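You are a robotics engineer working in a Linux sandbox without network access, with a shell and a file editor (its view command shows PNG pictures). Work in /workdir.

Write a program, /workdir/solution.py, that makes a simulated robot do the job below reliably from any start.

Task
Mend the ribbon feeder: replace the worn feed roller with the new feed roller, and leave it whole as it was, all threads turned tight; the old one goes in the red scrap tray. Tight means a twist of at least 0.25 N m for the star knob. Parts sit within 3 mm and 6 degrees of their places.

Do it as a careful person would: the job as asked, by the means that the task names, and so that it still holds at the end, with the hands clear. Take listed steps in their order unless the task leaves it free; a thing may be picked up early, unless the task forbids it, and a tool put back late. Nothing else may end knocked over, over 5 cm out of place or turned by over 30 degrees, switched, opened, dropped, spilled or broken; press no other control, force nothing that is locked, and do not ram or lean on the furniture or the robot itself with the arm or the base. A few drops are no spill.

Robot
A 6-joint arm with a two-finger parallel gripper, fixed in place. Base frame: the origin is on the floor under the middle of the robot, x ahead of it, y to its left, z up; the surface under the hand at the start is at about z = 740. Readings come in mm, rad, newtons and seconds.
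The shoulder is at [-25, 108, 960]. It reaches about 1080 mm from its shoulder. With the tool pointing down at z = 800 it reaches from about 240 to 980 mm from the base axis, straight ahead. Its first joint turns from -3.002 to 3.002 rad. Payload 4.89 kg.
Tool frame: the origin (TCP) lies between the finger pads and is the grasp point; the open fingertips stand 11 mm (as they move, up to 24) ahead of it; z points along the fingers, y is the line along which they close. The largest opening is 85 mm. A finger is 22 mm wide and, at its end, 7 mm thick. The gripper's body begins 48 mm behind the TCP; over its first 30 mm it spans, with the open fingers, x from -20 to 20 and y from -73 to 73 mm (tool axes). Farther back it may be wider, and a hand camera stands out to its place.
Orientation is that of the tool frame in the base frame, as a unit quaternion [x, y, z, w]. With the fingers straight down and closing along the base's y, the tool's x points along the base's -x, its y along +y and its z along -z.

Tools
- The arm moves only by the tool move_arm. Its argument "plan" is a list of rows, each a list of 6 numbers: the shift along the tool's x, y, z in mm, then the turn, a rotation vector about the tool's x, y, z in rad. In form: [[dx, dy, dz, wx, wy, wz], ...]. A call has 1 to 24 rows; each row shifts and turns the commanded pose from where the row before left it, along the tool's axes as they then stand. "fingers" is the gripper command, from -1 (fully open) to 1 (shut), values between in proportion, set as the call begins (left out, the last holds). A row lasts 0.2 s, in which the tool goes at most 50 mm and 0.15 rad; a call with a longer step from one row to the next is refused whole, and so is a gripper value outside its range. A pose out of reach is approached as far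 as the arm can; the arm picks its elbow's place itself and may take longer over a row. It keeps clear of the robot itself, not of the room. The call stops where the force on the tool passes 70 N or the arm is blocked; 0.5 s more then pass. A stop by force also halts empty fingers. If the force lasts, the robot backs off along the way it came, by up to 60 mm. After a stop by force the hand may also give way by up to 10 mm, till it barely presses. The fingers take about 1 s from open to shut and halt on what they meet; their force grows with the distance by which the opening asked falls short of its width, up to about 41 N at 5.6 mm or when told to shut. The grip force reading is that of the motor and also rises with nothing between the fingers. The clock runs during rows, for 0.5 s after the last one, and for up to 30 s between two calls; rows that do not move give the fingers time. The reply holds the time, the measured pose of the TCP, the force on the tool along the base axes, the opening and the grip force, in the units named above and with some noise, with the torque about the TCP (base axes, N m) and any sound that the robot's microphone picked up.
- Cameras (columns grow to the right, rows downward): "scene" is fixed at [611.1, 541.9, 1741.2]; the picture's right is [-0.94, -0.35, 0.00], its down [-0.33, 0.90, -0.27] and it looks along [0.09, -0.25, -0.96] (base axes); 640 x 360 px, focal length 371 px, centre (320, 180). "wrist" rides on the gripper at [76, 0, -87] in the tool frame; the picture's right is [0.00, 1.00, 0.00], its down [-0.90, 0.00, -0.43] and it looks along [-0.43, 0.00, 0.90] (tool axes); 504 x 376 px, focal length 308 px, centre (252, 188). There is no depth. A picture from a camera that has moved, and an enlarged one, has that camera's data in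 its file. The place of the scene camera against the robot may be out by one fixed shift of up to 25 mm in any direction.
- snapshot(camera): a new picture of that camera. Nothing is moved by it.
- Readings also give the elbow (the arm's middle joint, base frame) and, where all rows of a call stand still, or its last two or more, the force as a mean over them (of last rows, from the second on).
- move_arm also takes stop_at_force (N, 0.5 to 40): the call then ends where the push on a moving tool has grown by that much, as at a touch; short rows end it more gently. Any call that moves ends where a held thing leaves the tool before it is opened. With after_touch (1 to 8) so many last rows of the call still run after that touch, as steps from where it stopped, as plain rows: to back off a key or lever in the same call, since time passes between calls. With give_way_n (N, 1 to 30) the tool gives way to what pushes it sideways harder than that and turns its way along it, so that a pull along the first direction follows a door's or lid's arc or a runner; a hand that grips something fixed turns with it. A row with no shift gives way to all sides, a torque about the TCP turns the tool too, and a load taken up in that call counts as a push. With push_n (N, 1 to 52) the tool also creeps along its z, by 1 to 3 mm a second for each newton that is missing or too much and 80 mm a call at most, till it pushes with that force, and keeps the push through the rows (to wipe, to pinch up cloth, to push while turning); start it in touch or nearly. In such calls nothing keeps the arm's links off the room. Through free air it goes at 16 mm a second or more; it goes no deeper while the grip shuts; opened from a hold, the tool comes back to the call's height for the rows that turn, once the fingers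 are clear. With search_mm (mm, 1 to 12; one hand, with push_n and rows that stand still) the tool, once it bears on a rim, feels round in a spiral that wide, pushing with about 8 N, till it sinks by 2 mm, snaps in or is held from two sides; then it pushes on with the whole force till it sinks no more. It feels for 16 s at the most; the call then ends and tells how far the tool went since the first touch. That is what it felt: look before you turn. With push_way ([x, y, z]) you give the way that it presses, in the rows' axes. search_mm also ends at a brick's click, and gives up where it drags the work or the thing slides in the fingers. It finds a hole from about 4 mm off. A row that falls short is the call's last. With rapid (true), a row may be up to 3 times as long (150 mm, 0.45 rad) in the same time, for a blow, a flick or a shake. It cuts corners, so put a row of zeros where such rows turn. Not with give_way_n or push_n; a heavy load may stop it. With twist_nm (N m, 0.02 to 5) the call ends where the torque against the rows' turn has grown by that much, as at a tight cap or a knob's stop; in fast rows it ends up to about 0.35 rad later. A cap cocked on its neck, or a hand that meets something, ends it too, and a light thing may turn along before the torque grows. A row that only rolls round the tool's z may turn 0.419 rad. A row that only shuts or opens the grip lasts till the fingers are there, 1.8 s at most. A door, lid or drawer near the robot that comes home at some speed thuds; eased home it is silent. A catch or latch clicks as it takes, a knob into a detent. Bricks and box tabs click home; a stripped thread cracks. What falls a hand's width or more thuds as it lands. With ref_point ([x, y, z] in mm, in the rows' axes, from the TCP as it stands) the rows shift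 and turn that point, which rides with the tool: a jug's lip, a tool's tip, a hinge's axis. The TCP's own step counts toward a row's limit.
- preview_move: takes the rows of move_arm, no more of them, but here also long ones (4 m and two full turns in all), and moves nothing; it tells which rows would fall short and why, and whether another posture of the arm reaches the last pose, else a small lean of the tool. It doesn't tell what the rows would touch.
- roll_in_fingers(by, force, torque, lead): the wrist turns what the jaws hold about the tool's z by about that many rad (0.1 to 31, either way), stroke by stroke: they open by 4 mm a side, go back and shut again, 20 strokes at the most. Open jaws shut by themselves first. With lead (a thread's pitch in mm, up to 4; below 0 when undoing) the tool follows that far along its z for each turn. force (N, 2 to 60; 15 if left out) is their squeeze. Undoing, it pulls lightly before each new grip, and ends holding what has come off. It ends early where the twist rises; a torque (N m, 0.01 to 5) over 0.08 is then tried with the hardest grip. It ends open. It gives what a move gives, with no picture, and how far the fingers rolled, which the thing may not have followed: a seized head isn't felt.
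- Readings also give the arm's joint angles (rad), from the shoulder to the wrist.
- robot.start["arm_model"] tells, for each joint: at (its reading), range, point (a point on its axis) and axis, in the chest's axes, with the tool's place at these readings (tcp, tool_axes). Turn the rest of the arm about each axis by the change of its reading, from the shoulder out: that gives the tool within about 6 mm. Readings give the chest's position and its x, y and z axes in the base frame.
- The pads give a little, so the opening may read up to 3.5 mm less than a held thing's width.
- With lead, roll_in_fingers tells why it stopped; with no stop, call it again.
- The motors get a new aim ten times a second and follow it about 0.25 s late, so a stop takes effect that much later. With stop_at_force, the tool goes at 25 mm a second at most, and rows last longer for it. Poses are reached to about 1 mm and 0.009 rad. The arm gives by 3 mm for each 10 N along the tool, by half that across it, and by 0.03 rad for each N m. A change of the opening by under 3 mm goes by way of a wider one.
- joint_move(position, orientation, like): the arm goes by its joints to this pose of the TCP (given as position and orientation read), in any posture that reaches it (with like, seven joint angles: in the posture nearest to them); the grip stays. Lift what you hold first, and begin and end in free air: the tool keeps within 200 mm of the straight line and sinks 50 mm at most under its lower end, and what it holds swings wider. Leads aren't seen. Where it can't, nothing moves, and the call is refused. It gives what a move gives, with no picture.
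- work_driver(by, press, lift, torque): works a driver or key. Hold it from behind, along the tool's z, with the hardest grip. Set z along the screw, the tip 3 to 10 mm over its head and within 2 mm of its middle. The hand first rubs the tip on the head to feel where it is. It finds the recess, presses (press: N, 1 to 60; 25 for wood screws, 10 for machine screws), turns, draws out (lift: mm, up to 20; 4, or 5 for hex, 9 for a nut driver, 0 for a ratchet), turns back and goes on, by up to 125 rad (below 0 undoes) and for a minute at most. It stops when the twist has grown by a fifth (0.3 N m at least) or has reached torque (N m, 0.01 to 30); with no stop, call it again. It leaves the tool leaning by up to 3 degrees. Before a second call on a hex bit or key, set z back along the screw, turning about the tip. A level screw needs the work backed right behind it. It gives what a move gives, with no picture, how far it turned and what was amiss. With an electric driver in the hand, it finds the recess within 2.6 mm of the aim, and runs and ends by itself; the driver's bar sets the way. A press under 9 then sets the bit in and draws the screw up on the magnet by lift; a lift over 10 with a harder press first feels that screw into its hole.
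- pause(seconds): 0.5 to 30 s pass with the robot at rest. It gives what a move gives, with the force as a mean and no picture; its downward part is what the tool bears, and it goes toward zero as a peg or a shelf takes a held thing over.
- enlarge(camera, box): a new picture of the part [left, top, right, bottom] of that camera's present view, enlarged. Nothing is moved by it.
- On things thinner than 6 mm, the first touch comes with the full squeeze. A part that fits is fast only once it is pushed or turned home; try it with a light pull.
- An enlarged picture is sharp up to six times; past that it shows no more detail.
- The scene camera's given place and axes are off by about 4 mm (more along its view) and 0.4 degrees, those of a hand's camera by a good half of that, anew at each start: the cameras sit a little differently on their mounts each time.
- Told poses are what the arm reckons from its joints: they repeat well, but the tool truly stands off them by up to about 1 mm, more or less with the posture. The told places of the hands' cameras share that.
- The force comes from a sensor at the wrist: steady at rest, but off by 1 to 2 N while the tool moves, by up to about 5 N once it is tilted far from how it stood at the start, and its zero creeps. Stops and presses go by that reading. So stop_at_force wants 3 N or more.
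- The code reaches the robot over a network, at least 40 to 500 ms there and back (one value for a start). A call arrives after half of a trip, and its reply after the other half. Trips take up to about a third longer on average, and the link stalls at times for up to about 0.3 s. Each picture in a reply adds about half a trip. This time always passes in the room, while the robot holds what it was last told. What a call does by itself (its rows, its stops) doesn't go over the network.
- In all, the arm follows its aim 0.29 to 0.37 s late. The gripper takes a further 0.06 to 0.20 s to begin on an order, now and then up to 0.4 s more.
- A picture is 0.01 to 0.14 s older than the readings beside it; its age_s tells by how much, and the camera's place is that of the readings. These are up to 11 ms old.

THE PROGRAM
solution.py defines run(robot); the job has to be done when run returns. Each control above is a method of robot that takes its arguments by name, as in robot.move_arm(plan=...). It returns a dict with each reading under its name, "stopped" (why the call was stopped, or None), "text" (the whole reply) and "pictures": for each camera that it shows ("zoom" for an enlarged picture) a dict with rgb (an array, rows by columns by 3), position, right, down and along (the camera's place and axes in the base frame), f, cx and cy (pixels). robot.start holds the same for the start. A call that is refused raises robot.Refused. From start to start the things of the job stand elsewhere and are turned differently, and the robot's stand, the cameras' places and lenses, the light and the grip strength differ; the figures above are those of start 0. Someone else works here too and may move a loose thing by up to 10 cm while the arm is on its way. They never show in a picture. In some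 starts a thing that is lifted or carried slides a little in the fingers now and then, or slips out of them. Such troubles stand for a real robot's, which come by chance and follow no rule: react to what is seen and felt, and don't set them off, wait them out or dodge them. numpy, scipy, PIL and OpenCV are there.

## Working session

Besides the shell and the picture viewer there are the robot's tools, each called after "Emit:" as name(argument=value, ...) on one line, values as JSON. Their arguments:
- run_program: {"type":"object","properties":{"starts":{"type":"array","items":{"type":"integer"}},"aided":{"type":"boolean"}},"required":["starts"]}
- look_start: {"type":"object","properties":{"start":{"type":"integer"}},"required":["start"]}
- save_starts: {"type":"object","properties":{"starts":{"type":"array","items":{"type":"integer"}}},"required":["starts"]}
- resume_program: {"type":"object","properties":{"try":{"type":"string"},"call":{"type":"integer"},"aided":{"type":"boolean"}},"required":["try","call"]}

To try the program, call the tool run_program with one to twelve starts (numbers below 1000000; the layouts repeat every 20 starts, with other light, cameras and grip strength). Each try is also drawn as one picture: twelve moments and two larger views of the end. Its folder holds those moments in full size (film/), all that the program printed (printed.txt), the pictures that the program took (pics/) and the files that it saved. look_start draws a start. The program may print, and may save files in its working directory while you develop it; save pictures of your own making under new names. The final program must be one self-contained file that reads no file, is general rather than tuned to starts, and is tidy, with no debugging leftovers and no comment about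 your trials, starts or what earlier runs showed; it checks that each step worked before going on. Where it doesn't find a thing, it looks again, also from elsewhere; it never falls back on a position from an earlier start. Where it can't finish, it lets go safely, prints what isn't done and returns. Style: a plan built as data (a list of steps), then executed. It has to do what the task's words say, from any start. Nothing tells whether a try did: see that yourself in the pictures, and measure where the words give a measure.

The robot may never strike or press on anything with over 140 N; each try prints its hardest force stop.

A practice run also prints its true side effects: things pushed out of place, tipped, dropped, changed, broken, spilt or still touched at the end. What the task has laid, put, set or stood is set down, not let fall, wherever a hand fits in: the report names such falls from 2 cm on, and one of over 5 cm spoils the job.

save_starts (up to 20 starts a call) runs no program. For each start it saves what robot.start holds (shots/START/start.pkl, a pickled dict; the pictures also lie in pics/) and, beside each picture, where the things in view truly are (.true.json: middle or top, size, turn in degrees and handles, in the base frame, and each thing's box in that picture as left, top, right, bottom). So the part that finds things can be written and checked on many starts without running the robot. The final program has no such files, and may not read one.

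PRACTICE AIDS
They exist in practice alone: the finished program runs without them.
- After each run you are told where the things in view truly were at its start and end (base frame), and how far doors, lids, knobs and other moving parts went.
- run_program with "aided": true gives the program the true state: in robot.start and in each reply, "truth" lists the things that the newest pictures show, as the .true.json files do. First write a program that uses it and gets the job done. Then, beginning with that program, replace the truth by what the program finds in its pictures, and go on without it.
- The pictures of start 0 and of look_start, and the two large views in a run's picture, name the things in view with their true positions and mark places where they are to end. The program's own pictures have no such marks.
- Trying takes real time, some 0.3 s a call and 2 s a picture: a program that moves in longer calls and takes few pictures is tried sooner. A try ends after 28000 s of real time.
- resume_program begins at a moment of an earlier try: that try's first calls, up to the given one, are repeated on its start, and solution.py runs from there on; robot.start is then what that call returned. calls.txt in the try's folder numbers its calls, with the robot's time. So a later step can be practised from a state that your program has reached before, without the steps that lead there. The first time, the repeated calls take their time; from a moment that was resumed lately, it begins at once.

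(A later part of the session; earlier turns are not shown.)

Emit:
run_program(starts=[1,2,3,4,6,7,8,9,10,11,13,19], aided=true)

```text
start 1: the program ran to its end; ended at 442 s after 242 calls; force stops 0; side effects: none; picture: runs/014_start1/film.png
truly, at the start (base frame, mm): new feed roller middle [718.0, 149.0, 757.0], turned -37.0 degrees; roller bridge middle [680.0, 320.0, 800.0], turned -90.0 degrees; star knob middle [680.0, 260.0, 819.0], turned -90.0 degrees; worn feed roller middle [680.0, 337.0, 773.0], turned -90.0 degrees; red scrap tray top [650.0, 605.0, 744.0], turned -90.0 degrees
truly, at the end (base frame, mm): new feed roller middle [680.0, 337.0, 773.0], turned -77.0 degrees; roller bridge middle [680.0, 320.0, 800.0], turned -90.0 degrees; star knob middle [680.0, 260.0, 819.0], turned -77.0 degrees; worn feed roller middle [651.0, 605.0, 761.0], turned -78.0 degrees; red scrap tray top [650.0, 605.0, 744.0], turned -90.0 degrees
done: tighten the star knob

start 2: the program ran to its end; ended at 548 s after 244 calls; force stops 0; side effects: none; picture: runs/014_start2/film.png
truly, at the start (base frame, mm): new feed roller middle [548.0, 89.0, 757.0], turned -91.0 degrees; roller bridge middle [630.0, 270.0, 800.0], turned -90.0 degrees; star knob middle [630.0, 210.0, 819.0], turned -90.0 degrees; worn feed roller middle [630.0, 287.0, 773.0], turned -90.0 degrees; red scrap tray top [600.0, 555.0, 744.0], turned -90.0 degrees; leaflet middle [931.0, 296.0, 873.0], turned -85.0 degrees
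truly, at the end (base frame, mm): new feed roller middle [630.0, 287.0, 773.0], turned 9.0 degrees; roller bridge middle [630.0, 271.0, 800.0], turned -90.0 degrees; star knob middle [630.0, 210.0, 819.0], turned -84.0 degrees; worn feed roller middle [600.0, 556.0, 761.0], turned -78.0 degrees; red scrap tray top [600.0, 555.0, 744.0], turned -90.0 degrees; leaflet middle [931.0, 296.0, 873.0], turned -85.0 degrees
done: tighten the star knob

start 3: the program ran to its end; ended at 493 s after 250 calls; force stops 0; side effects: none; picture: runs/014_start3/film.png
truly, at the start (base frame, mm): new feed roller middle [747.0, 177.0, 757.0], turned -179.0 degrees; roller bridge middle [730.0, 370.0, 800.0], turned -90.0 degrees; star knob middle [730.0, 310.0, 819.0], turned -90.0 degrees; worn feed roller middle [730.0, 387.0, 773.0], turned -90.0 degrees; red scrap tray top [700.0, 655.0, 744.0], turned -90.0 degrees
truly, at the end (base frame, mm): new feed roller middle [730.0, 387.0, 773.0], turned -63.0 degrees; roller bridge middle [730.0, 371.0, 800.0], turned -90.0 degrees; star knob middle [730.0, 310.0, 819.0], turned -74.0 degrees; worn feed roller middle [700.0, 632.0, 761.0], turned -78.0 degrees; red scrap tray top [700.0, 655.0, 744.0], turned -90.0 degrees
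put the new roller on the shaft: the new roller is no longer where it was
done: tighten the star knob

start 4: the program ran to its end; ended at 453 s after 248 calls; force stops 0; side effects: none; picture: runs/014_start4/film.png
truly, at the start (base frame, mm): new feed roller middle [660.0, 62.0, 757.0], turned 25.0 degrees; roller bridge middle [630.0, 270.0, 800.0], turned -90.0 degrees; star knob middle [630.0, 210.0, 819.0], turned -90.0 degrees; worn feed roller middle [630.0, 287.0, 773.0], turned -90.0 degrees; red scrap tray top [600.0, 555.0, 744.0], turned -90.0 degrees
truly, at the end (base frame, mm): new feed roller middle [630.0, 287.0, 773.0], turned 135.0 degrees; roller bridge middle [630.0, 271.0, 800.0], turned -90.0 degrees; star knob middle [630.0, 210.0, 819.0], turned -80.0 degrees; worn feed roller middle [600.0, 556.0, 761.0], turned -78.0 degrees; red scrap tray top [600.0, 555.0, 744.0], turned -90.0 degrees; leaflet middle [990.0, 342.0, 873.0], turned -77.0 degrees
put the bridge back on its pins: the bridge is no longer where it was
done: tighten the star knob

start 6: the program ran to its end; ended at 448 s after 242 calls; force stops 0; side effects: none; picture: runs/014_start6/film.png
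truly, at the start (base frame, mm): new feed roller middle [649.0, 95.0, 757.0], turned -108.0 degrees; roller bridge middle [730.0, 270.0, 800.0], turned -90.0 degrees; star knob middle [730.0, 210.0, 819.0], turned -90.0 degrees; worn feed roller middle [730.0, 287.0, 773.0], turned -90.0 degrees; red scrap tray top [700.0, 555.0, 744.0], turned -90.0 degrees
truly, at the end (base frame, mm): new feed roller middle [730.0, 287.0, 773.0], turned -39.0 degrees; roller bridge middle [731.0, 270.0, 800.0], turned -90.0 degrees; star knob middle [730.0, 210.0, 819.0], turned -84.0 degrees; worn feed roller middle [698.0, 555.0, 761.0], turned -78.0 degrees; red scrap tray top [700.0, 555.0, 744.0], turned -90.0 degrees
done: tighten the star knob

start 7: the program ran to its end; ended at 505 s after 242 calls; force stops 0; side effects: none; picture: runs/014_start7/film.png
truly, at the start (base frame, mm): new feed roller middle [587.0, 29.0, 757.0], turned 20.0 degrees; roller bridge middle [630.0, 270.0, 800.0], turned -90.0 degrees; star knob middle [630.0, 210.0, 819.0], turned -90.0 degrees; worn feed roller middle [630.0, 287.0, 773.0], turned -90.0 degrees; red scrap tray top [600.0, 555.0, 744.0], turned -90.0 degrees
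truly, at the end (base frame, mm): new feed roller middle [630.0, 287.0, 773.0], turned 110.0 degrees; roller bridge middle [630.0, 270.0, 800.0], turned -90.0 degrees; star knob middle [630.0, 210.0, 819.0], turned -83.0 degrees; worn feed roller middle [600.0, 555.0, 761.0], turned -78.0 degrees; red scrap tray top [600.0, 555.0, 744.0], turned -90.0 degrees; leaflet middle [938.0, 279.0, 873.0], turned -88.0 degrees
done: tighten the star knob

start 8: the program ran to its end; ended at 538 s after 245 calls; force stops 0; side effects: none; picture: runs/014_start8/film.png
truly, at the start (base frame, mm): new feed roller middle [477.0, 222.0, 757.0], turned -132.0 degrees; roller bridge middle [680.0, 320.0, 800.0], turned -90.0 degrees; star knob middle [680.0, 260.0, 819.0], turned -90.0 degrees; worn feed roller middle [680.0, 337.0, 773.0], turned -90.0 degrees; red scrap tray top [650.0, 605.0, 744.0], turned -90.0 degrees
truly, at the end (base frame, mm): new feed roller middle [680.0, 337.0, 773.0], turned -52.0 degrees; roller bridge middle [680.0, 320.0, 800.0], turned -90.0 degrees; star knob middle [680.0, 260.0, 819.0], turned -77.0 degrees; worn feed roller middle [650.0, 606.0, 761.0], turned -78.0 degrees; red scrap tray top [650.0, 605.0, 744.0], turned -90.0 degrees; leaflet middle [1008.0, 355.0, 873.0], turned -78.0 degrees
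done: tighten the star knob

start 9: the program ran to its end; ended at 457 s after 255 calls; force stops 0; side effects: none; picture: runs/014_start9/film.png
truly, at the start (base frame, mm): new feed roller middle [821.0, 440.0, 757.0], turned 21.0 degrees; roller bridge middle [680.0, 370.0, 800.0], turned -90.0 degrees; star knob middle [680.0, 310.0, 819.0], turned -90.0 degrees; worn feed roller middle [680.0, 387.0, 773.0], turned -90.0 degrees; red scrap tray top [650.0, 655.0, 744.0], turned -90.0 degrees
truly, at the end (base frame, mm): new feed roller middle [680.0, 387.0, 773.0], turned 71.0 degrees; roller bridge middle [680.0, 370.0, 800.0], turned -90.0 degrees; star knob middle [680.0, 310.0, 819.0], turned -72.0 degrees; worn feed roller middle [651.0, 654.0, 761.0], turned -78.0 degrees; red scrap tray top [650.0, 655.0, 744.0], turned -90.0 degrees; leaflet middle [989.0, 369.0, 873.0], turned -83.0 degrees
done: tighten the star knob

start 10: the program ran to its end; ended at 482 s after 240 calls; force stops 0; side effects: none; picture: runs/014_start10/film.png
truly, at the start (base frame, mm): new feed roller middle [540.0, 117.0, 757.0], turned 0.0 degrees; roller bridge middle [580.0, 270.0, 800.0], turned -90.0 degrees; star knob middle [580.0, 210.0, 819.0], turned -90.0 degrees; worn feed roller middle [580.0, 287.0, 773.0], turned -90.0 degrees; red scrap tray top [550.0, 555.0, 744.0], turned -90.0 degrees
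truly, at the end (base frame, mm): new feed roller middle [580.0, 287.0, 773.0], turned -9.0 degrees; roller bridge middle [580.0, 270.0, 800.0], turned -90.0 degrees; star knob middle [580.0, 210.0, 819.0], turned -78.0 degrees; worn feed roller middle [549.0, 555.0, 761.0], turned -78.0 degrees; red scrap tray top [550.0, 555.0, 744.0], turned -90.0 degrees; leaflet middle [888.0, 408.0, 873.0], turned -81.0 degrees
done: tighten the star knob

start 11: the program ran to its end; ended at 446 s after 244 calls; force stops 0; side effects: none; picture: runs/014_start11/film.png
truly, at the start (base frame, mm): new feed roller middle [709.0, -41.0, 757.0], turned -153.0 degrees; roller bridge middle [780.0, 270.0, 800.0], turned -90.0 degrees; star knob middle [780.0, 210.0, 819.0], turned -90.0 degrees; worn feed roller middle [780.0, 287.0, 773.0], turned -90.0 degrees; red scrap tray top [750.0, 555.0, 744.0], turned -90.0 degrees
truly, at the end (base frame, mm): new feed roller middle [780.0, 287.0, 773.0], turned -34.0 degrees; roller bridge middle [781.0, 270.0, 800.0], turned -90.0 degrees; star knob middle [780.0, 210.0, 819.0], turned -84.0 degrees; worn feed roller middle [751.0, 556.0, 761.0], turned -78.0 degrees; red scrap tray top [750.0, 555.0, 744.0], turned -90.0 degrees; leaflet middle [1116.0, 272.0, 873.0], turned -72.0 degrees
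done: tighten the star knob

start 13: the program ran to its end; ended at 450 s after 245 calls; force stops 0; side effects: none; picture: runs/014_start13/film.png
truly, at the start (base frame, mm): new feed roller middle [620.0, 389.0, 757.0], turned 117.0 degrees; roller bridge middle [730.0, 370.0, 800.0], turned -90.0 degrees; star knob middle [730.0, 310.0, 819.0], turned -90.0 degrees; worn feed roller middle [730.0, 387.0, 773.0], turned -90.0 degrees; red scrap tray top [700.0, 655.0, 744.0], turned -90.0 degrees
truly, at the end (base frame, mm): new feed roller middle [730.0, 387.0, 773.0], turned -153.0 degrees; roller bridge middle [731.0, 370.0, 800.0], turned -90.0 degrees; star knob middle [730.0, 310.0, 819.0], turned -136.0 degrees; worn feed roller middle [700.0, 632.0, 761.0], turned -78.0 degrees; red scrap tray top [700.0, 655.0, 744.0], turned -90.0 degrees; leaflet middle [994.0, 521.0, 873.0], turned -84.0 degrees
done: tighten the star knob

start 19: the program ran to its end; ended at 362 s after 160 calls; force stops 0; side effects: none; picture: runs/014_start19/film.png
truly, at the start (base frame, mm): new feed roller middle [533.0, -465.0, 757.0], turned -153.0 degrees; roller bridge middle [630.0, -430.0, 800.0], turned -90.0 degrees; star knob middle [630.0, -490.0, 819.0], turned -90.0 degrees; worn feed roller middle [630.0, -413.0, 773.0], turned -90.0 degrees; red scrap tray top [600.0, -145.0, 744.0], turned -90.0 degrees
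truly, at the end (base frame, mm): new feed roller middle [533.0, -465.0, 757.0], turned -153.0 degrees; roller bridge middle [427.0, -449.0, 746.0], turned -90.0 degrees; star knob middle [502.0, -544.0, 753.0], turned 150.0 degrees; worn feed roller middle [630.0, -413.0, 773.0], turned -90.0 degrees; leaflet middle [907.0, -477.0, 873.0], turned -92.0 degrees; scrap tray middle [600.0, -145.0, 755.0], turned -90.0 degrees
put the worn roller in the scrap tray: the worn roller is no longer where it was
put the worn roller in the scrap tray: the worn roller is no longer where it was
put the worn roller in the scrap tray: the worn roller is no longer where it was
put the worn roller in the scrap tray: the worn roller is no longer where it was
put the worn roller in the scrap tray: the worn roller is no longer where it was
put the worn roller in the scrap tray: the worn roller is no longer where it was
NOT DONE: put the worn roller in the scrap tray
NOT DONE: put the new roller on the shaft
NOT DONE: put the bridge back on its pins
NOT DONE: screw the star knob back on
NOT DONE: tighten the star knob
```

```bash
cd /workdir; ls; ls runs | tail -20; wc -l dev/*.py solution.py; cat dev/build.sh
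```

```text
dev
pics
runs
shots
solution.py
start0
011_start1
011_start13
011_start19
011_start3
011_start9
012_start3
013_start0
013_start5
014_start1
014_start10
014_start11
014_start13
014_start19
014_start2
014_start3
014_start4
014_start6
014_start7
014_start8
014_start9
    60 dev/fitdims.py
    26 dev/head0.py
    40 dev/head1.py
    61 dev/head2.py
    25 dev/lib.py
    23 dev/m1.py
   404 dev/p1_vision.py
   126 dev/p2_arm.py
   537 dev/p3_job.py
    58 dev/p9_debug.py
     9 dev/sheet.py
    10 dev/show.py
  1067 dev/sol.py
    10 dev/t1.py
    18 dev/t10.py
    16 dev/t2.py
    17 dev/t3.py
    19 dev/t4.py
    23 dev/t5.py
    13 dev/t6.py
    11 dev/t7.py
    18 dev/t8.py
     8 dev/t9.py
    21 dev/util.py
    58 dev/v0.py
  1125 solution.py
  3803 total
#!/bin/bash
cd /workdir
cat dev/p1_vision.py dev/p2_arm.py dev/p3_job.py > dev/sol.py
if [ "$1" = final ]; then cp dev/sol.py solution.py; else cat dev/sol.py dev/p9_debug.py > solution.py; fi
python3 -c "import ast,sys; ast.parse(open('solution.py').read()); import importlib; sys.dont_write_bytecode=True; sys.path.insert(0,'.'); import solution" && wc -l solution.py
```

```bash
cd /workdir; cat dev/p1_vision.py
```

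```text
"""Replace the ribbon feeder's worn feed roller with the new one.

The job is the list PLAN at the end of this file. Things are found roughly by colour and then
exactly by fitting their edges in the wrist camera's pictures. Lengths are in mm, angles in
degrees, and a pose is a 4 x 4 matrix in the base frame.
"""
import itertools
from dataclasses import dataclass, replace
from functools import partial
from typing import Callable

import cv2
import numpy as np
from numpy.linalg import inv, norm
from scipy.spatial.transform import Rotation

ROUGH_TABLE_Z = 740.0


# ------------------------------------------------------------------ geometry

def shift(x=0.0, y=0.0, z=0.0):
    pose = np.eye(4)
    pose[:3, 3] = x, y, z
    return pose


def turn(x=0.0, y=0.0, z=0.0):
    """The turn by a rotation vector in degrees."""
    pose = np.eye(4)
    pose[:3, :3] = Rotation.from_rotvec([x, y, z], degrees=True).as_matrix()
    return pose


def turn_of(pose):
    return Rotation.from_matrix(pose[:3, :3]).as_rotvec(degrees=True)


def place(pose):
    return pose[:3, 3].copy()


def placed(pose, at):
    """The same orientation at another place."""
    return shift(*(np.asarray(at) - place(pose))) @ pose


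def nudged(pose, by, axes=np.eye(4)):
    """The pose shifted by by[:3] and turned about its own origin by by[3:], along the given axes."""
    rot = axes[:3, :3]
    return placed(turn(*rot @ by[3:]) @ pose, place(pose) + rot @ by[:3])


def carry(pose, points):
    return np.asarray(points, float) @ pose[:3, :3].T + pose[:3, 3]


def unit(vectors):
    return vectors / np.maximum(norm(vectors, axis=-1, keepdims=True), 1e-9)


def bearing(vector):
    return np.degrees(np.arctan2(vector[1], vector[0]))


def wrapped(angle):
    return (angle + 180.0) % 360.0 - 180.0


def tilt_of(pose):
    return np.degrees(np.arccos(min(1.0, abs(pose[2, 2]))))


def blend(a, b, share):
    """The pose that share of the way from a to b."""
    return nudged(a, share * np.r_[place(b) - place(a), turn_of(b @ inv(a))])


def raised(pose, z):
    """The pose, lifted to at least that height."""
    return shift(z=max(0.0, z - pose[2, 3])) @ pose


def levelled(pose):
    return placed(turn(z=bearing(pose[:3, 0])), place(pose))


def apart(a, b):
    """The level distance between two poses."""
    return norm(a[:2, 3] - b[:2, 3])


def grid(*axes):
    return np.array(list(itertools.product(*axes)), float)


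DOWN = turn(y=180)  # the tool pointing down, its camera looking along +x


# ------------------------------------------------------------------ shapes
# A shape tells which edges it shows to an eye, both in its own frame. An edge point is a row of
# 12 numbers: place, tangent, outward direction and cue. The cue is the mix of red, green and blue
# that falls from inside to outside; ANY stands for any change of colour.

GREEN = np.array([-1.0, 1.0, 0.0])
RED = -GREEN
WARM = np.array([1.0, 0.0, -1.0])
DARK = np.full(3, -1 / 3)
ANY = np.zeros(3)


def block(low, high):
    return grid(*zip(low, high))


def circle(x, y, z, radius, count=36):
    angle = np.linspace(0, 2 * np.pi, count, endpoint=False)
    return np.column_stack([x + radius * np.cos(angle), y + radius * np.sin(angle), np.full(count, z)])


def loop(corners, step, cue):
    """Evenly spaced edge points round a closed polygon."""
    sides = np.roll(corners, -1, axis=0) - corners
    ends = np.r_[0, np.cumsum(norm(sides, axis=1))]
    run = np.arange(step / 2, ends[-1], step)
    side = np.searchsorted(ends, run) - 1
    tangents = unit(sides[side])
    points = corners[side] + tangents * (run - ends[side])[:, None]
    return np.hstack([points, tangents, unit(points - corners.mean(0)), np.tile(cue, (len(run), 1))])


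def outline(corners, eye, step, cue):
    """The silhouette of a convex body."""
    rays = corners - eye
    ahead = unit(rays.mean(0))
    across = unit(np.cross(ahead, [0.31, 0.83, 0.17]))
    flat = np.column_stack([rays @ across, rays @ np.cross(ahead, across)]) / (rays @ ahead)[:, None]
    return loop(corners[cv2.convexHull(np.float32(1000 * flat), returnPoints=False).ravel()], step, cue)


def hidden(points, eye, low, high):
    """Which points an upright box hides from the eye."""
    rays = eye - points + 1e-9
    a, b = (np.array(low) - points) / rays, (np.array(high) - points) / rays
    enter, leave = np.minimum(a, b).max(1), np.maximum(a, b).min(1)
    return (enter < leave) & (leave > 0.01) & (enter < 1)


def feeder_edges(eye):
    """Plate, bolt washers and motor slots. The origin is on the table under the middle of the
    bridge, and x runs along the bridge from the knob to the motor."""
    plate = np.vstack([block([-125, -62.5, 2.5], [185, 62.5, 9.5]), block([-122.5, -65, 2.5], [182.5, 65, 9.5]),
                       block([-122.5, -62.5, 0], [182.5, 62.5, 12])])
    edges = [outline(plate, eye, 4, GREEN)]
    edges += [loop(circle(x, y, 12.6, 10.4), 2, -GREEN) for x in (-111, 171) for y in (-51, 51)]
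    edges += [outline(block([110, y - 3.95, 58.7], [150, y + 3.95, 59.7]), eye, 3, -GREEN) for y in (5, -9, -23, -37)]
    edges = np.vstack(edges)
    for body in (([-78, -17, 52], [78, 17, 68]), ([-82, -20, 66], [-38, 20, 94]), ([100, -50, 12], [166, 24, 56])):
        edges = edges[~hidden(edges[:, :3], eye, *body)]
    return edges


def tray_edges(eye):
    return outline(block([-65, -65, 0], [65, 65, 30]), eye, 3, RED)


def roller_edges(eye, cue):
    end = 17.0 * np.sign(eye[2])
    body = np.vstack([circle(0, 0, z, r) for z, r in ((-17, 24.2), (-16.2, 24.9), (16.2, 24.9), (17, 24.2))])
    edges = [outline(body, eye, 1.5, cue)]
    if abs(eye[2]) > 17 + 0.3 * norm(eye[:2]):
        edges += [loop(circle(0, 0, end, 11.0), 1, -RED), loop(circle(0, 0, end, 5.4), 1.5, ANY)]
    return np.vstack(edges)


def bridge_edges(eye):
    top = np.array([[-76, -15, 6], [76, -15, 6], [76, 15, 6], [-76, 15, 6]], float)
    holes = [loop(circle(x, 0, 6, radius), 1, ANY) for x, radius in ((-60, 4.8), (16.7, 4.6), (60.1, 4.6))]
    return np.vstack([loop(top, 2.5, ANY)] + holes)


def star_radius(angle):
    return 17.85 + 2.1 * np.cos(6 * angle)


def knob_edges(eye):
    """The rims of the six-lobed head: against the background, and between face and flank."""
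    angle = np.linspace(0, 2 * np.pi, 120, endpoint=False)
    star = np.column_stack([np.cos(angle), np.sin(angle), 0 * angle]) * star_radius(angle)[:, None]
    tangents = unit(np.roll(star, -1, axis=0) - np.roll(star, 1, axis=0))
    outward = np.cross(tangents, [0, 0, 1])
    near, far = (13.0, -1.1) if eye[2] > 6 else (-1.1, 13.0)
    facing = (unit(eye - star - [0, 0, 6]) * outward).sum(1)

    def rim(z, other, chosen, cue):
        points = star + [0, 0, z]
        if other is not None:
            for part in (0.15, 0.3, 0.5, 0.75, 1.0):
                passing = points + (eye - points) * part * (other - z) / (eye[2] - z)
                chosen = chosen & (norm(passing[:, :2], axis=1) > star_radius(np.arctan2(passing[:, 1], passing[:, 0])))
        return np.hstack([points, tangents, outward, np.tile(cue, (len(star), 1))])[chosen]

    return np.vstack([rim(near, far, facing < 0, DARK), rim(far, near, facing > 0, DARK),
                      rim(near, None, facing > 0.3, ANY)])


def fingertip(opening):
    """How far the fingertips stand ahead of the TCP."""
    return np.sqrt(57.15 ** 2 - (opening / 2 - 4.9) ** 2) - 32.0


# ------------------------------------------------------------------ pictures

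class View:
    """A picture with its camera. A wrist picture also knows where the fingers were."""

    def __init__(self, picture, mount=np.zeros(6), tool=None, opening=85.0):
        self.told = shift(*picture["position"])
        self.told[:3, :3] = np.column_stack([picture["right"], picture["down"], picture["along"]])
        self.remount(mount)
        self.focal, self.centre = picture["f"], np.array([picture["cx"], picture["cy"]])
        self.colours = cv2.GaussianBlur(np.float32(picture["rgb"]), (0, 0), 0.7)
        self.size = np.array(self.colours.shape[1::-1])
        self.tool, self.covers = tool, []
        if tool is not None:
            inner, tip = opening / 2, fingertip(opening)
            for side in (tool, tool @ turn(z=180)):
                self.cover(side, [-13, inner - 1.5, -70], [13, inner + 10, tip + 2])
                self.cover(side, [-16, inner + 2, -70], [16, inner + 22, tip - 9])
                self.cover(side, [-22, inner + 2, -70], [22, 85, tip - 32])

    def cover(self, pose, low, high):
        """Note a box that hides what lies behind it."""
        self.covers.append((inv(pose), low, high))

    def remount(self, mount):
        """Correct the told camera pose for the way the camera truly sits on its mount."""
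        self.camera = self.told @ shift(*mount[:3]) @ turn(*mount[3:])

    def project(self, points):
        local = (points - self.camera[:3, 3]) @ self.camera[:3, :3]
        return self.centre + self.focal * local[..., :2] / np.maximum(local[..., 2:], 1.0)

    def sample(self, pixels):
        pixels = np.float32(np.clip(pixels - 0.5, -10, 2000))
        return cv2.remap(self.colours, pixels[..., 0], pixels[..., 1], cv2.INTER_LINEAR,
                         borderMode=cv2.BORDER_REPLICATE)

    def shows(self, points):
        """Which points lie in the picture and are not hidden."""
        pixels = self.project(points)
        shown = ((pixels > 4) & (pixels < self.size - 4)).all(1)
        for into, low, high in self.covers:
            shown[shown] = ~hidden(carry(into, points[shown]), place(into @ self.camera), low, high)
        return shown

    def from_above(self, middle, half, step):
        """The square round a pose as seen from straight above: places, colours, and what is seen."""
        ticks = np.arange(-half, half + 0.1, step)
        places = carry(middle, np.stack(np.meshgrid(ticks, ticks, [0.0]), axis=-1)[:, :, 0])
        seen = self.shows(places.reshape(-1, 3)).reshape(places.shape[:2])
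        return places, self.sample(self.project(places)), seen

    def edges(self, shape, pose):
        """The shape's visible edge points in its own frame, their pixels, normals and cues."""
        edges = shape(place(inv(pose) @ self.camera))
        edges = edges[self.shows(carry(pose, edges[:, :3]))] if len(edges) else edges
        points = edges[:, :3]
        pixels, ahead, outside = (self.project(carry(pose, points + 0.05 * way))
                                  for way in (0, edges[:, 3:6], edges[:, 6:9]))
        normals = unit(ahead - pixels)[:, ::-1] * [1, -1]
        normals *= np.where(((outside - pixels) * normals).sum(1) < 0, -1, 1)[:, None]
        return points, pixels, normals, edges[:, 9:]


def contrast(fall, cues):
    """How strongly falls of colour, shaped (points, samples, 3), answer each point's cue."""
    cued = np.einsum("psc,pc->ps", fall, cues)
    return np.where(cues.any(1)[:, None], cued, norm(fall, axis=2) / 1.7)


def seek_edges(view, pixels, normals, cues, reach):
    """The offset of the best edge along each normal, and its strength."""
    run = np.arange(-reach - 2, reach + 2.01, 0.5)
    line = pixels[:, None] + run[:, None] * normals[:, None]
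    sideways = (normals[:, ::-1] * [1, -1])[:, None]
    profile = sum(view.sample(line + k * sideways) for k in (-1, 0, 1)) / 3
    strength = contrast(profile[:, :-3] - profile[:, 3:], cues)
    run = (run[:-3] + run[3:])[1:-1] / 2
    before, here, after = strength[:, :-2], strength[:, 1:-1], strength[:, 2:]
    peaks = np.where((here >= before) & (here > after), here, 0)
    best = np.arange(len(pixels)), np.argmax(peaks * np.exp(-(run / reach) ** 2), axis=1)
    bend = np.minimum(before - 2 * here + after, -1e-6)
    return run[best[1]] + 0.25 * np.clip(((before - after) / bend)[best], -1, 1), peaks[best]


@dataclass
class Fit:
    pose: np.ndarray
    score: float  # the share of the shape's visible edges that the pictures bear out
    mount: np.ndarray = None


def fit(shape, views, guess, doubt, axes=np.eye(4), reaches=(8, 5, 3, 2, 2), mount_doubt=None):
    """Fit a shape's pose to the pictures. doubt gives the likely errors of the guess along and about
    the axes. With mount_doubt the wrist camera's mounting error is fitted too."""
    doubt = np.r_[doubt, () if mount_doubt is None else mount_doubt]
    errors = np.zeros(len(doubt))

    def pose_at(scaled):
        if mount_doubt is not None:
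            for view in views:
                view.remount((scaled * doubt)[6:])
        return nudged(guess, (scaled * doubt)[:6], axes)

    def misses(scaled):
        pose = pose_at(scaled)
        return np.concatenate([((view.project(carry(pose, points)) - found) * normals).sum(1)
                               for view, points, found, normals in matches])

    for reach in reaches:
        pose, matches, weights = pose_at(errors), [], []
        for view in views:
            points, pixels, normals, cues = view.edges(shape, pose)
            if len(points):
                offsets, strengths = seek_edges(view, pixels, normals, cues, reach)
                matches.append((view, points, pixels + offsets[:, None] * normals, normals))
                weights.append(np.clip((strengths - 2.5) / 8, 0, 1))
        if sum(map(len, weights)) < 30:
            return Fit(pose, 0.0)
        weights, miss = np.concatenate(weights), misses(errors)
        slopes = np.column_stack([(misses(errors + 0.01 * e) - miss) / 0.01 for e in np.eye(len(doubt))])
        for width in np.linspace(reach, max(0.5, reach / 4), 5):
            trust = weights / (1 + (miss / width) ** 2) ** 2 / 2
            step = np.linalg.solve((slopes.T * trust) @ slopes + np.eye(len(doubt)),
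                                   -(slopes.T * trust) @ miss - errors)
            errors, miss = errors + step, miss + slopes @ step
    return Fit(pose_at(errors), float(np.mean((weights > 0.15) & (abs(miss) < 1.0))), (errors * doubt)[6:])


def best_guess(shape, view, poses, shifts):
    """The one of the poses, with the one of the shifts, that lies best on the picture's edges."""
    best_score, best = -1.0, poses[0]
    for pose in poses:
        points, _, normals, cues = view.edges(shape, pose)
        if len(points) >= 30:
            pixels = view.project(carry(pose, points)[:, None] + shifts)
            fall = view.sample(pixels - 2.5 * normals[:, None]) - view.sample(pixels + 2.5 * normals[:, None])
            scores = np.tanh(contrast(fall, cues) / 35).mean(0)
            if scores.max() > best_score:
                best_score, best = scores.max(), shift(*shifts[scores.argmax()]) @ pose
    return best


def tint(colours, cue):
    return colours @ cue / (colours.sum(-1) + 30)


def rectangles(view, middle, half, size, cue):
    """Level rectangles of a given size and tint round a pose, the clearest first, as (contrast, pose)."""
    step, rim = 3.0, 3
    places, colours, seen = view.from_above(middle, half, step)
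    shade = np.float32(tint(colours, cue))
    shade[~seen] = np.median(shade[seen]) if seen.any() else 0
    hub = (len(shade) - 1) / 2
    length, width = (int(side / step / 2) for side in size)
    found = []
    for yaw in range(0, 90 if length == width else 180, 4):
        turned = cv2.warpAffine(shade, cv2.getRotationMatrix2D((hub, hub), yaw, 1), shade.shape,
                                borderMode=cv2.BORDER_REPLICATE)
        sides = []
        for axis, reach, strip in ((0, width, (2 * length, 2 * rim - 1)), (1, length, (2 * rim - 1, 2 * width))):
            mean = cv2.blur(turned, strip)
            sides += [np.roll(mean, way * (reach - rim), axis) - np.roll(mean, way * (reach + rim), axis)
                      for way in (-1, 1)]
        score = np.minimum.reduce(sides) * 0.6 + sum(sides) * 0.1
        row, column = np.unravel_index(score.argmax(), score.shape)
        pose = middle @ turn(z=yaw) @ shift((column - hub) * step, (row - hub) * step)
        found.append((float(score.max()), pose))
    distinct = []
    for score, pose in sorted(found, key=lambda item: -item[0]):
        if score > 0.025 and all(apart(pose, other) > 100 for _, other in distinct):
            distinct.append((score, pose))
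    return distinct


def blobs(view, middle, half, radius, cue):
    """The places round a pose where a round patch stands out by the cue, the clearest first."""
    places, colours, seen = view.from_above(middle, half, max(radius / 3, 2.0))
    size = radius / max(radius / 3, 2.0)
    shade = cv2.GaussianBlur(np.float32(np.log(colours + 12) @ cue), (0, 0), size / 3)
    ring = [np.roll(shade, offset, (0, 1)) for offset in np.rint(circle(0, 0, 0, 1.8 * size, 12)[:, :2]).astype(int)]
    score = np.where(seen, shade - np.quantile(ring, 0.75, axis=0), 0)
    peaks = (score > 0.1) & (score == cv2.dilate(score, np.ones((9, 9))))
    return places[peaks][np.argsort(-score[peaks])]


def clutter(view, middle, half, bare):
    """The places round a pose, and for each how unlike the bare table it looks (0 to 1, or unseen)."""
    places, colours, seen = view.from_above(middle, half, 3.0)
    shade = cv2.GaussianBlur(np.float32(np.log((colours + 12) / (bare + 12))), (0, 0), 1.0)
    grey = shade.mean(2)
    signs = (norm(shade - grey[..., None], axis=2) / 0.07, np.hypot(*np.gradient(grey)) / 0.05, abs(grey) / 0.45)
    return places, np.where(seen, np.clip(np.maximum.reduce(signs) - 1, 0, 1), np.nan)
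```

```bash
cd /workdir; cat dev/p2_arm.py
```

```text
# ------------------------------------------------------------------ the arm

SHOULDER = np.array([60.0, 0.0, 960.0])  # where the first joint's axis passes the shoulder
MOST_ROLL = 165.0
MOST_STRETCH = 806.0


class Mishap(Exception):
    """Something did not go as it was meant to."""


def yaw_of(tool):
    return bearing(-tool[:3, 0])


def posture(tool):
    """The first joint's angle, the wrist's roll, and the stretch from shoulder to wrist at a tool pose."""
    wrist = carry(tool, [0, 0, -242]) - SHOULDER
    swing = bearing(wrist) - np.degrees(np.arcsin(134 / max(norm(wrist[:2]), 135)))
    wrist, fingers = carry(turn(z=-swing), [wrist, tool[:3, 2]])[:, ::2]
    return swing, wrapped(swing - yaw_of(tool)), norm(wrist - 100 * unit(fingers[::-1] * [-1, 1]))


def reachable(tool):
    _, roll, stretch = posture(tool)
    return abs(roll) < MOST_ROLL and stretch < MOST_STRETCH and norm(place(tool)[:2] - SHOULDER[:2]) > 280


def within_reach(tool):
    """The pose, drawn towards the robot as far as the arm needs."""
    while posture(tool)[2] > MOST_STRETCH:
        tool = shift(*5 * unit((SHOULDER - place(tool))[:2])) @ tool
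    return tool


def upright(at, roll=0.0):
    """The tool pointing down at a place, with the wrist rolled that far."""
    tool = shift(*at) @ DOWN
    return shift(*at) @ turn(z=posture(tool)[0] - roll) @ DOWN


class Arm:
    """Moves the tool between poses. The robot takes steps from the pose that it was last told, which
    it does not report, so that pose is tracked in self.aim."""

    def __init__(self, robot):
        self.robot, self.gripping = robot, False
        self.read(robot.start)
        self.aim = self.pose

    def read(self, reply):
        self.pose = shift(*reply["position"])
        self.pose[:3, :3] = Rotation.from_quat(reply["orientation"]).as_matrix()
        self.load = reply.get("mean force", reply["ft_force"])[2]
        self.twist = reply["ft_torque"][2]
        self.opening = reply["grip_width"]
        self.stopped = reply["stopped"]

    def send(self, poses, **options):
        """Run through the poses, one to a row. Tells whether the arm got to the end."""
        for first in range(0, len(poses), 24):
            plan, aim = [], self.aim
            for pose in poses[first:first + 24]:
                step = inv(aim) @ pose
                along, about = place(step).round(1), np.radians(turn_of(step)).round(3)  # the robot's resolution
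                plan.append([*along.tolist(), *about.tolist()])
                aim = aim @ shift(*along) @ turn(*np.degrees(about))
            self.read(self.robot.move_arm(plan=plan, **options))
            self.aim = self.pose if self.stopped else aim
            if self.stopped:
                return False
        return True

    def go(self, *corners):
        """Move through free air by way of these poses, keeping the wrist within its range."""
        for _ in range(3):
            poses = [self.aim]
            for corner in corners:
                start = poses[-1]
                swing, roll, _ = np.subtract(posture(corner), posture(start))
                unturned = nudged(corner, [0, 0, 0, 0, 0, roll - swing])
                length = norm(place(corner) - place(start))
                angle = abs(swing - roll) + norm(turn_of(unturned @ inv(start)))
                count = int(np.ceil(max(length / 40, angle / 8) - 0.007))
                poses += [nudged(blend(start, unturned, k / count), [0, 0, 0, 0, 0, (swing - roll) * k / count])
                          for k in range(1, count + 1)] + [corner] * min(count, 2)
            if not self.send(poses[1:]):
                raise Mishap(f"the arm was {self.stopped}")
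            miss = inv(self.aim) @ self.pose
            if norm(place(miss)) < 1.4 and norm(turn_of(miss)) < 0.7:
                self.aim = blend(self.aim, self.pose, 0.25)
                return
            self.aim, corners = self.pose, corners[-1:]
        raise Mishap("the arm does not get where it is sent")

    def feel(self, goal, force, gently=0.0):
        """Go straight to the goal, the last stretch gently, but stop at a touch. Tells whether it got there."""
        start, length = self.aim, max(norm(place(goal) - place(self.aim)), 0.1)
        brisk = max(length - gently, 0.0)
        marks = np.r_[np.linspace(0, brisk, int(np.ceil(brisk / 20)) + 1)[1:],
                      np.linspace(brisk, length, int(np.ceil((length - brisk) / 1.6)) + 1)[1:]]
        if self.send([blend(start, goal, mark / length) for mark in marks], stop_at_force=force):
            return True
        self.aim = blend(start, goal, (place(self.pose) - place(start)) @ (place(goal) - place(start)) / length ** 2)
        return False

    def give_way(self):
        """Aim at where the tool has been pushed to sideways."""
        self.send([placed(self.aim, [*place(self.pose)[:2], self.aim[2, 3]])] * 2)

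    def roll(self, angle, rise=0.0, rest=2, **options):
        """Turn about the fingers' axis, anticlockwise from above, rising as it goes."""
        count = int(np.ceil(abs(angle) / 22))
        poses = [self.aim @ shift(z=-rise * k / count) @ turn(z=-angle * k / count) for k in range(1, count + 1)]
        return self.send(poses + poses[-1:] * rest, **options)

    def open(self, opening):
        if self.gripping or abs(self.opening - opening) > 3:
            self.send([self.aim], fingers=1 - 2 * min(opening, 85) / 85)
        self.gripping = False

    def shut(self):
        self.gripping = True
        self.send([self.aim], fingers=1.0)
```

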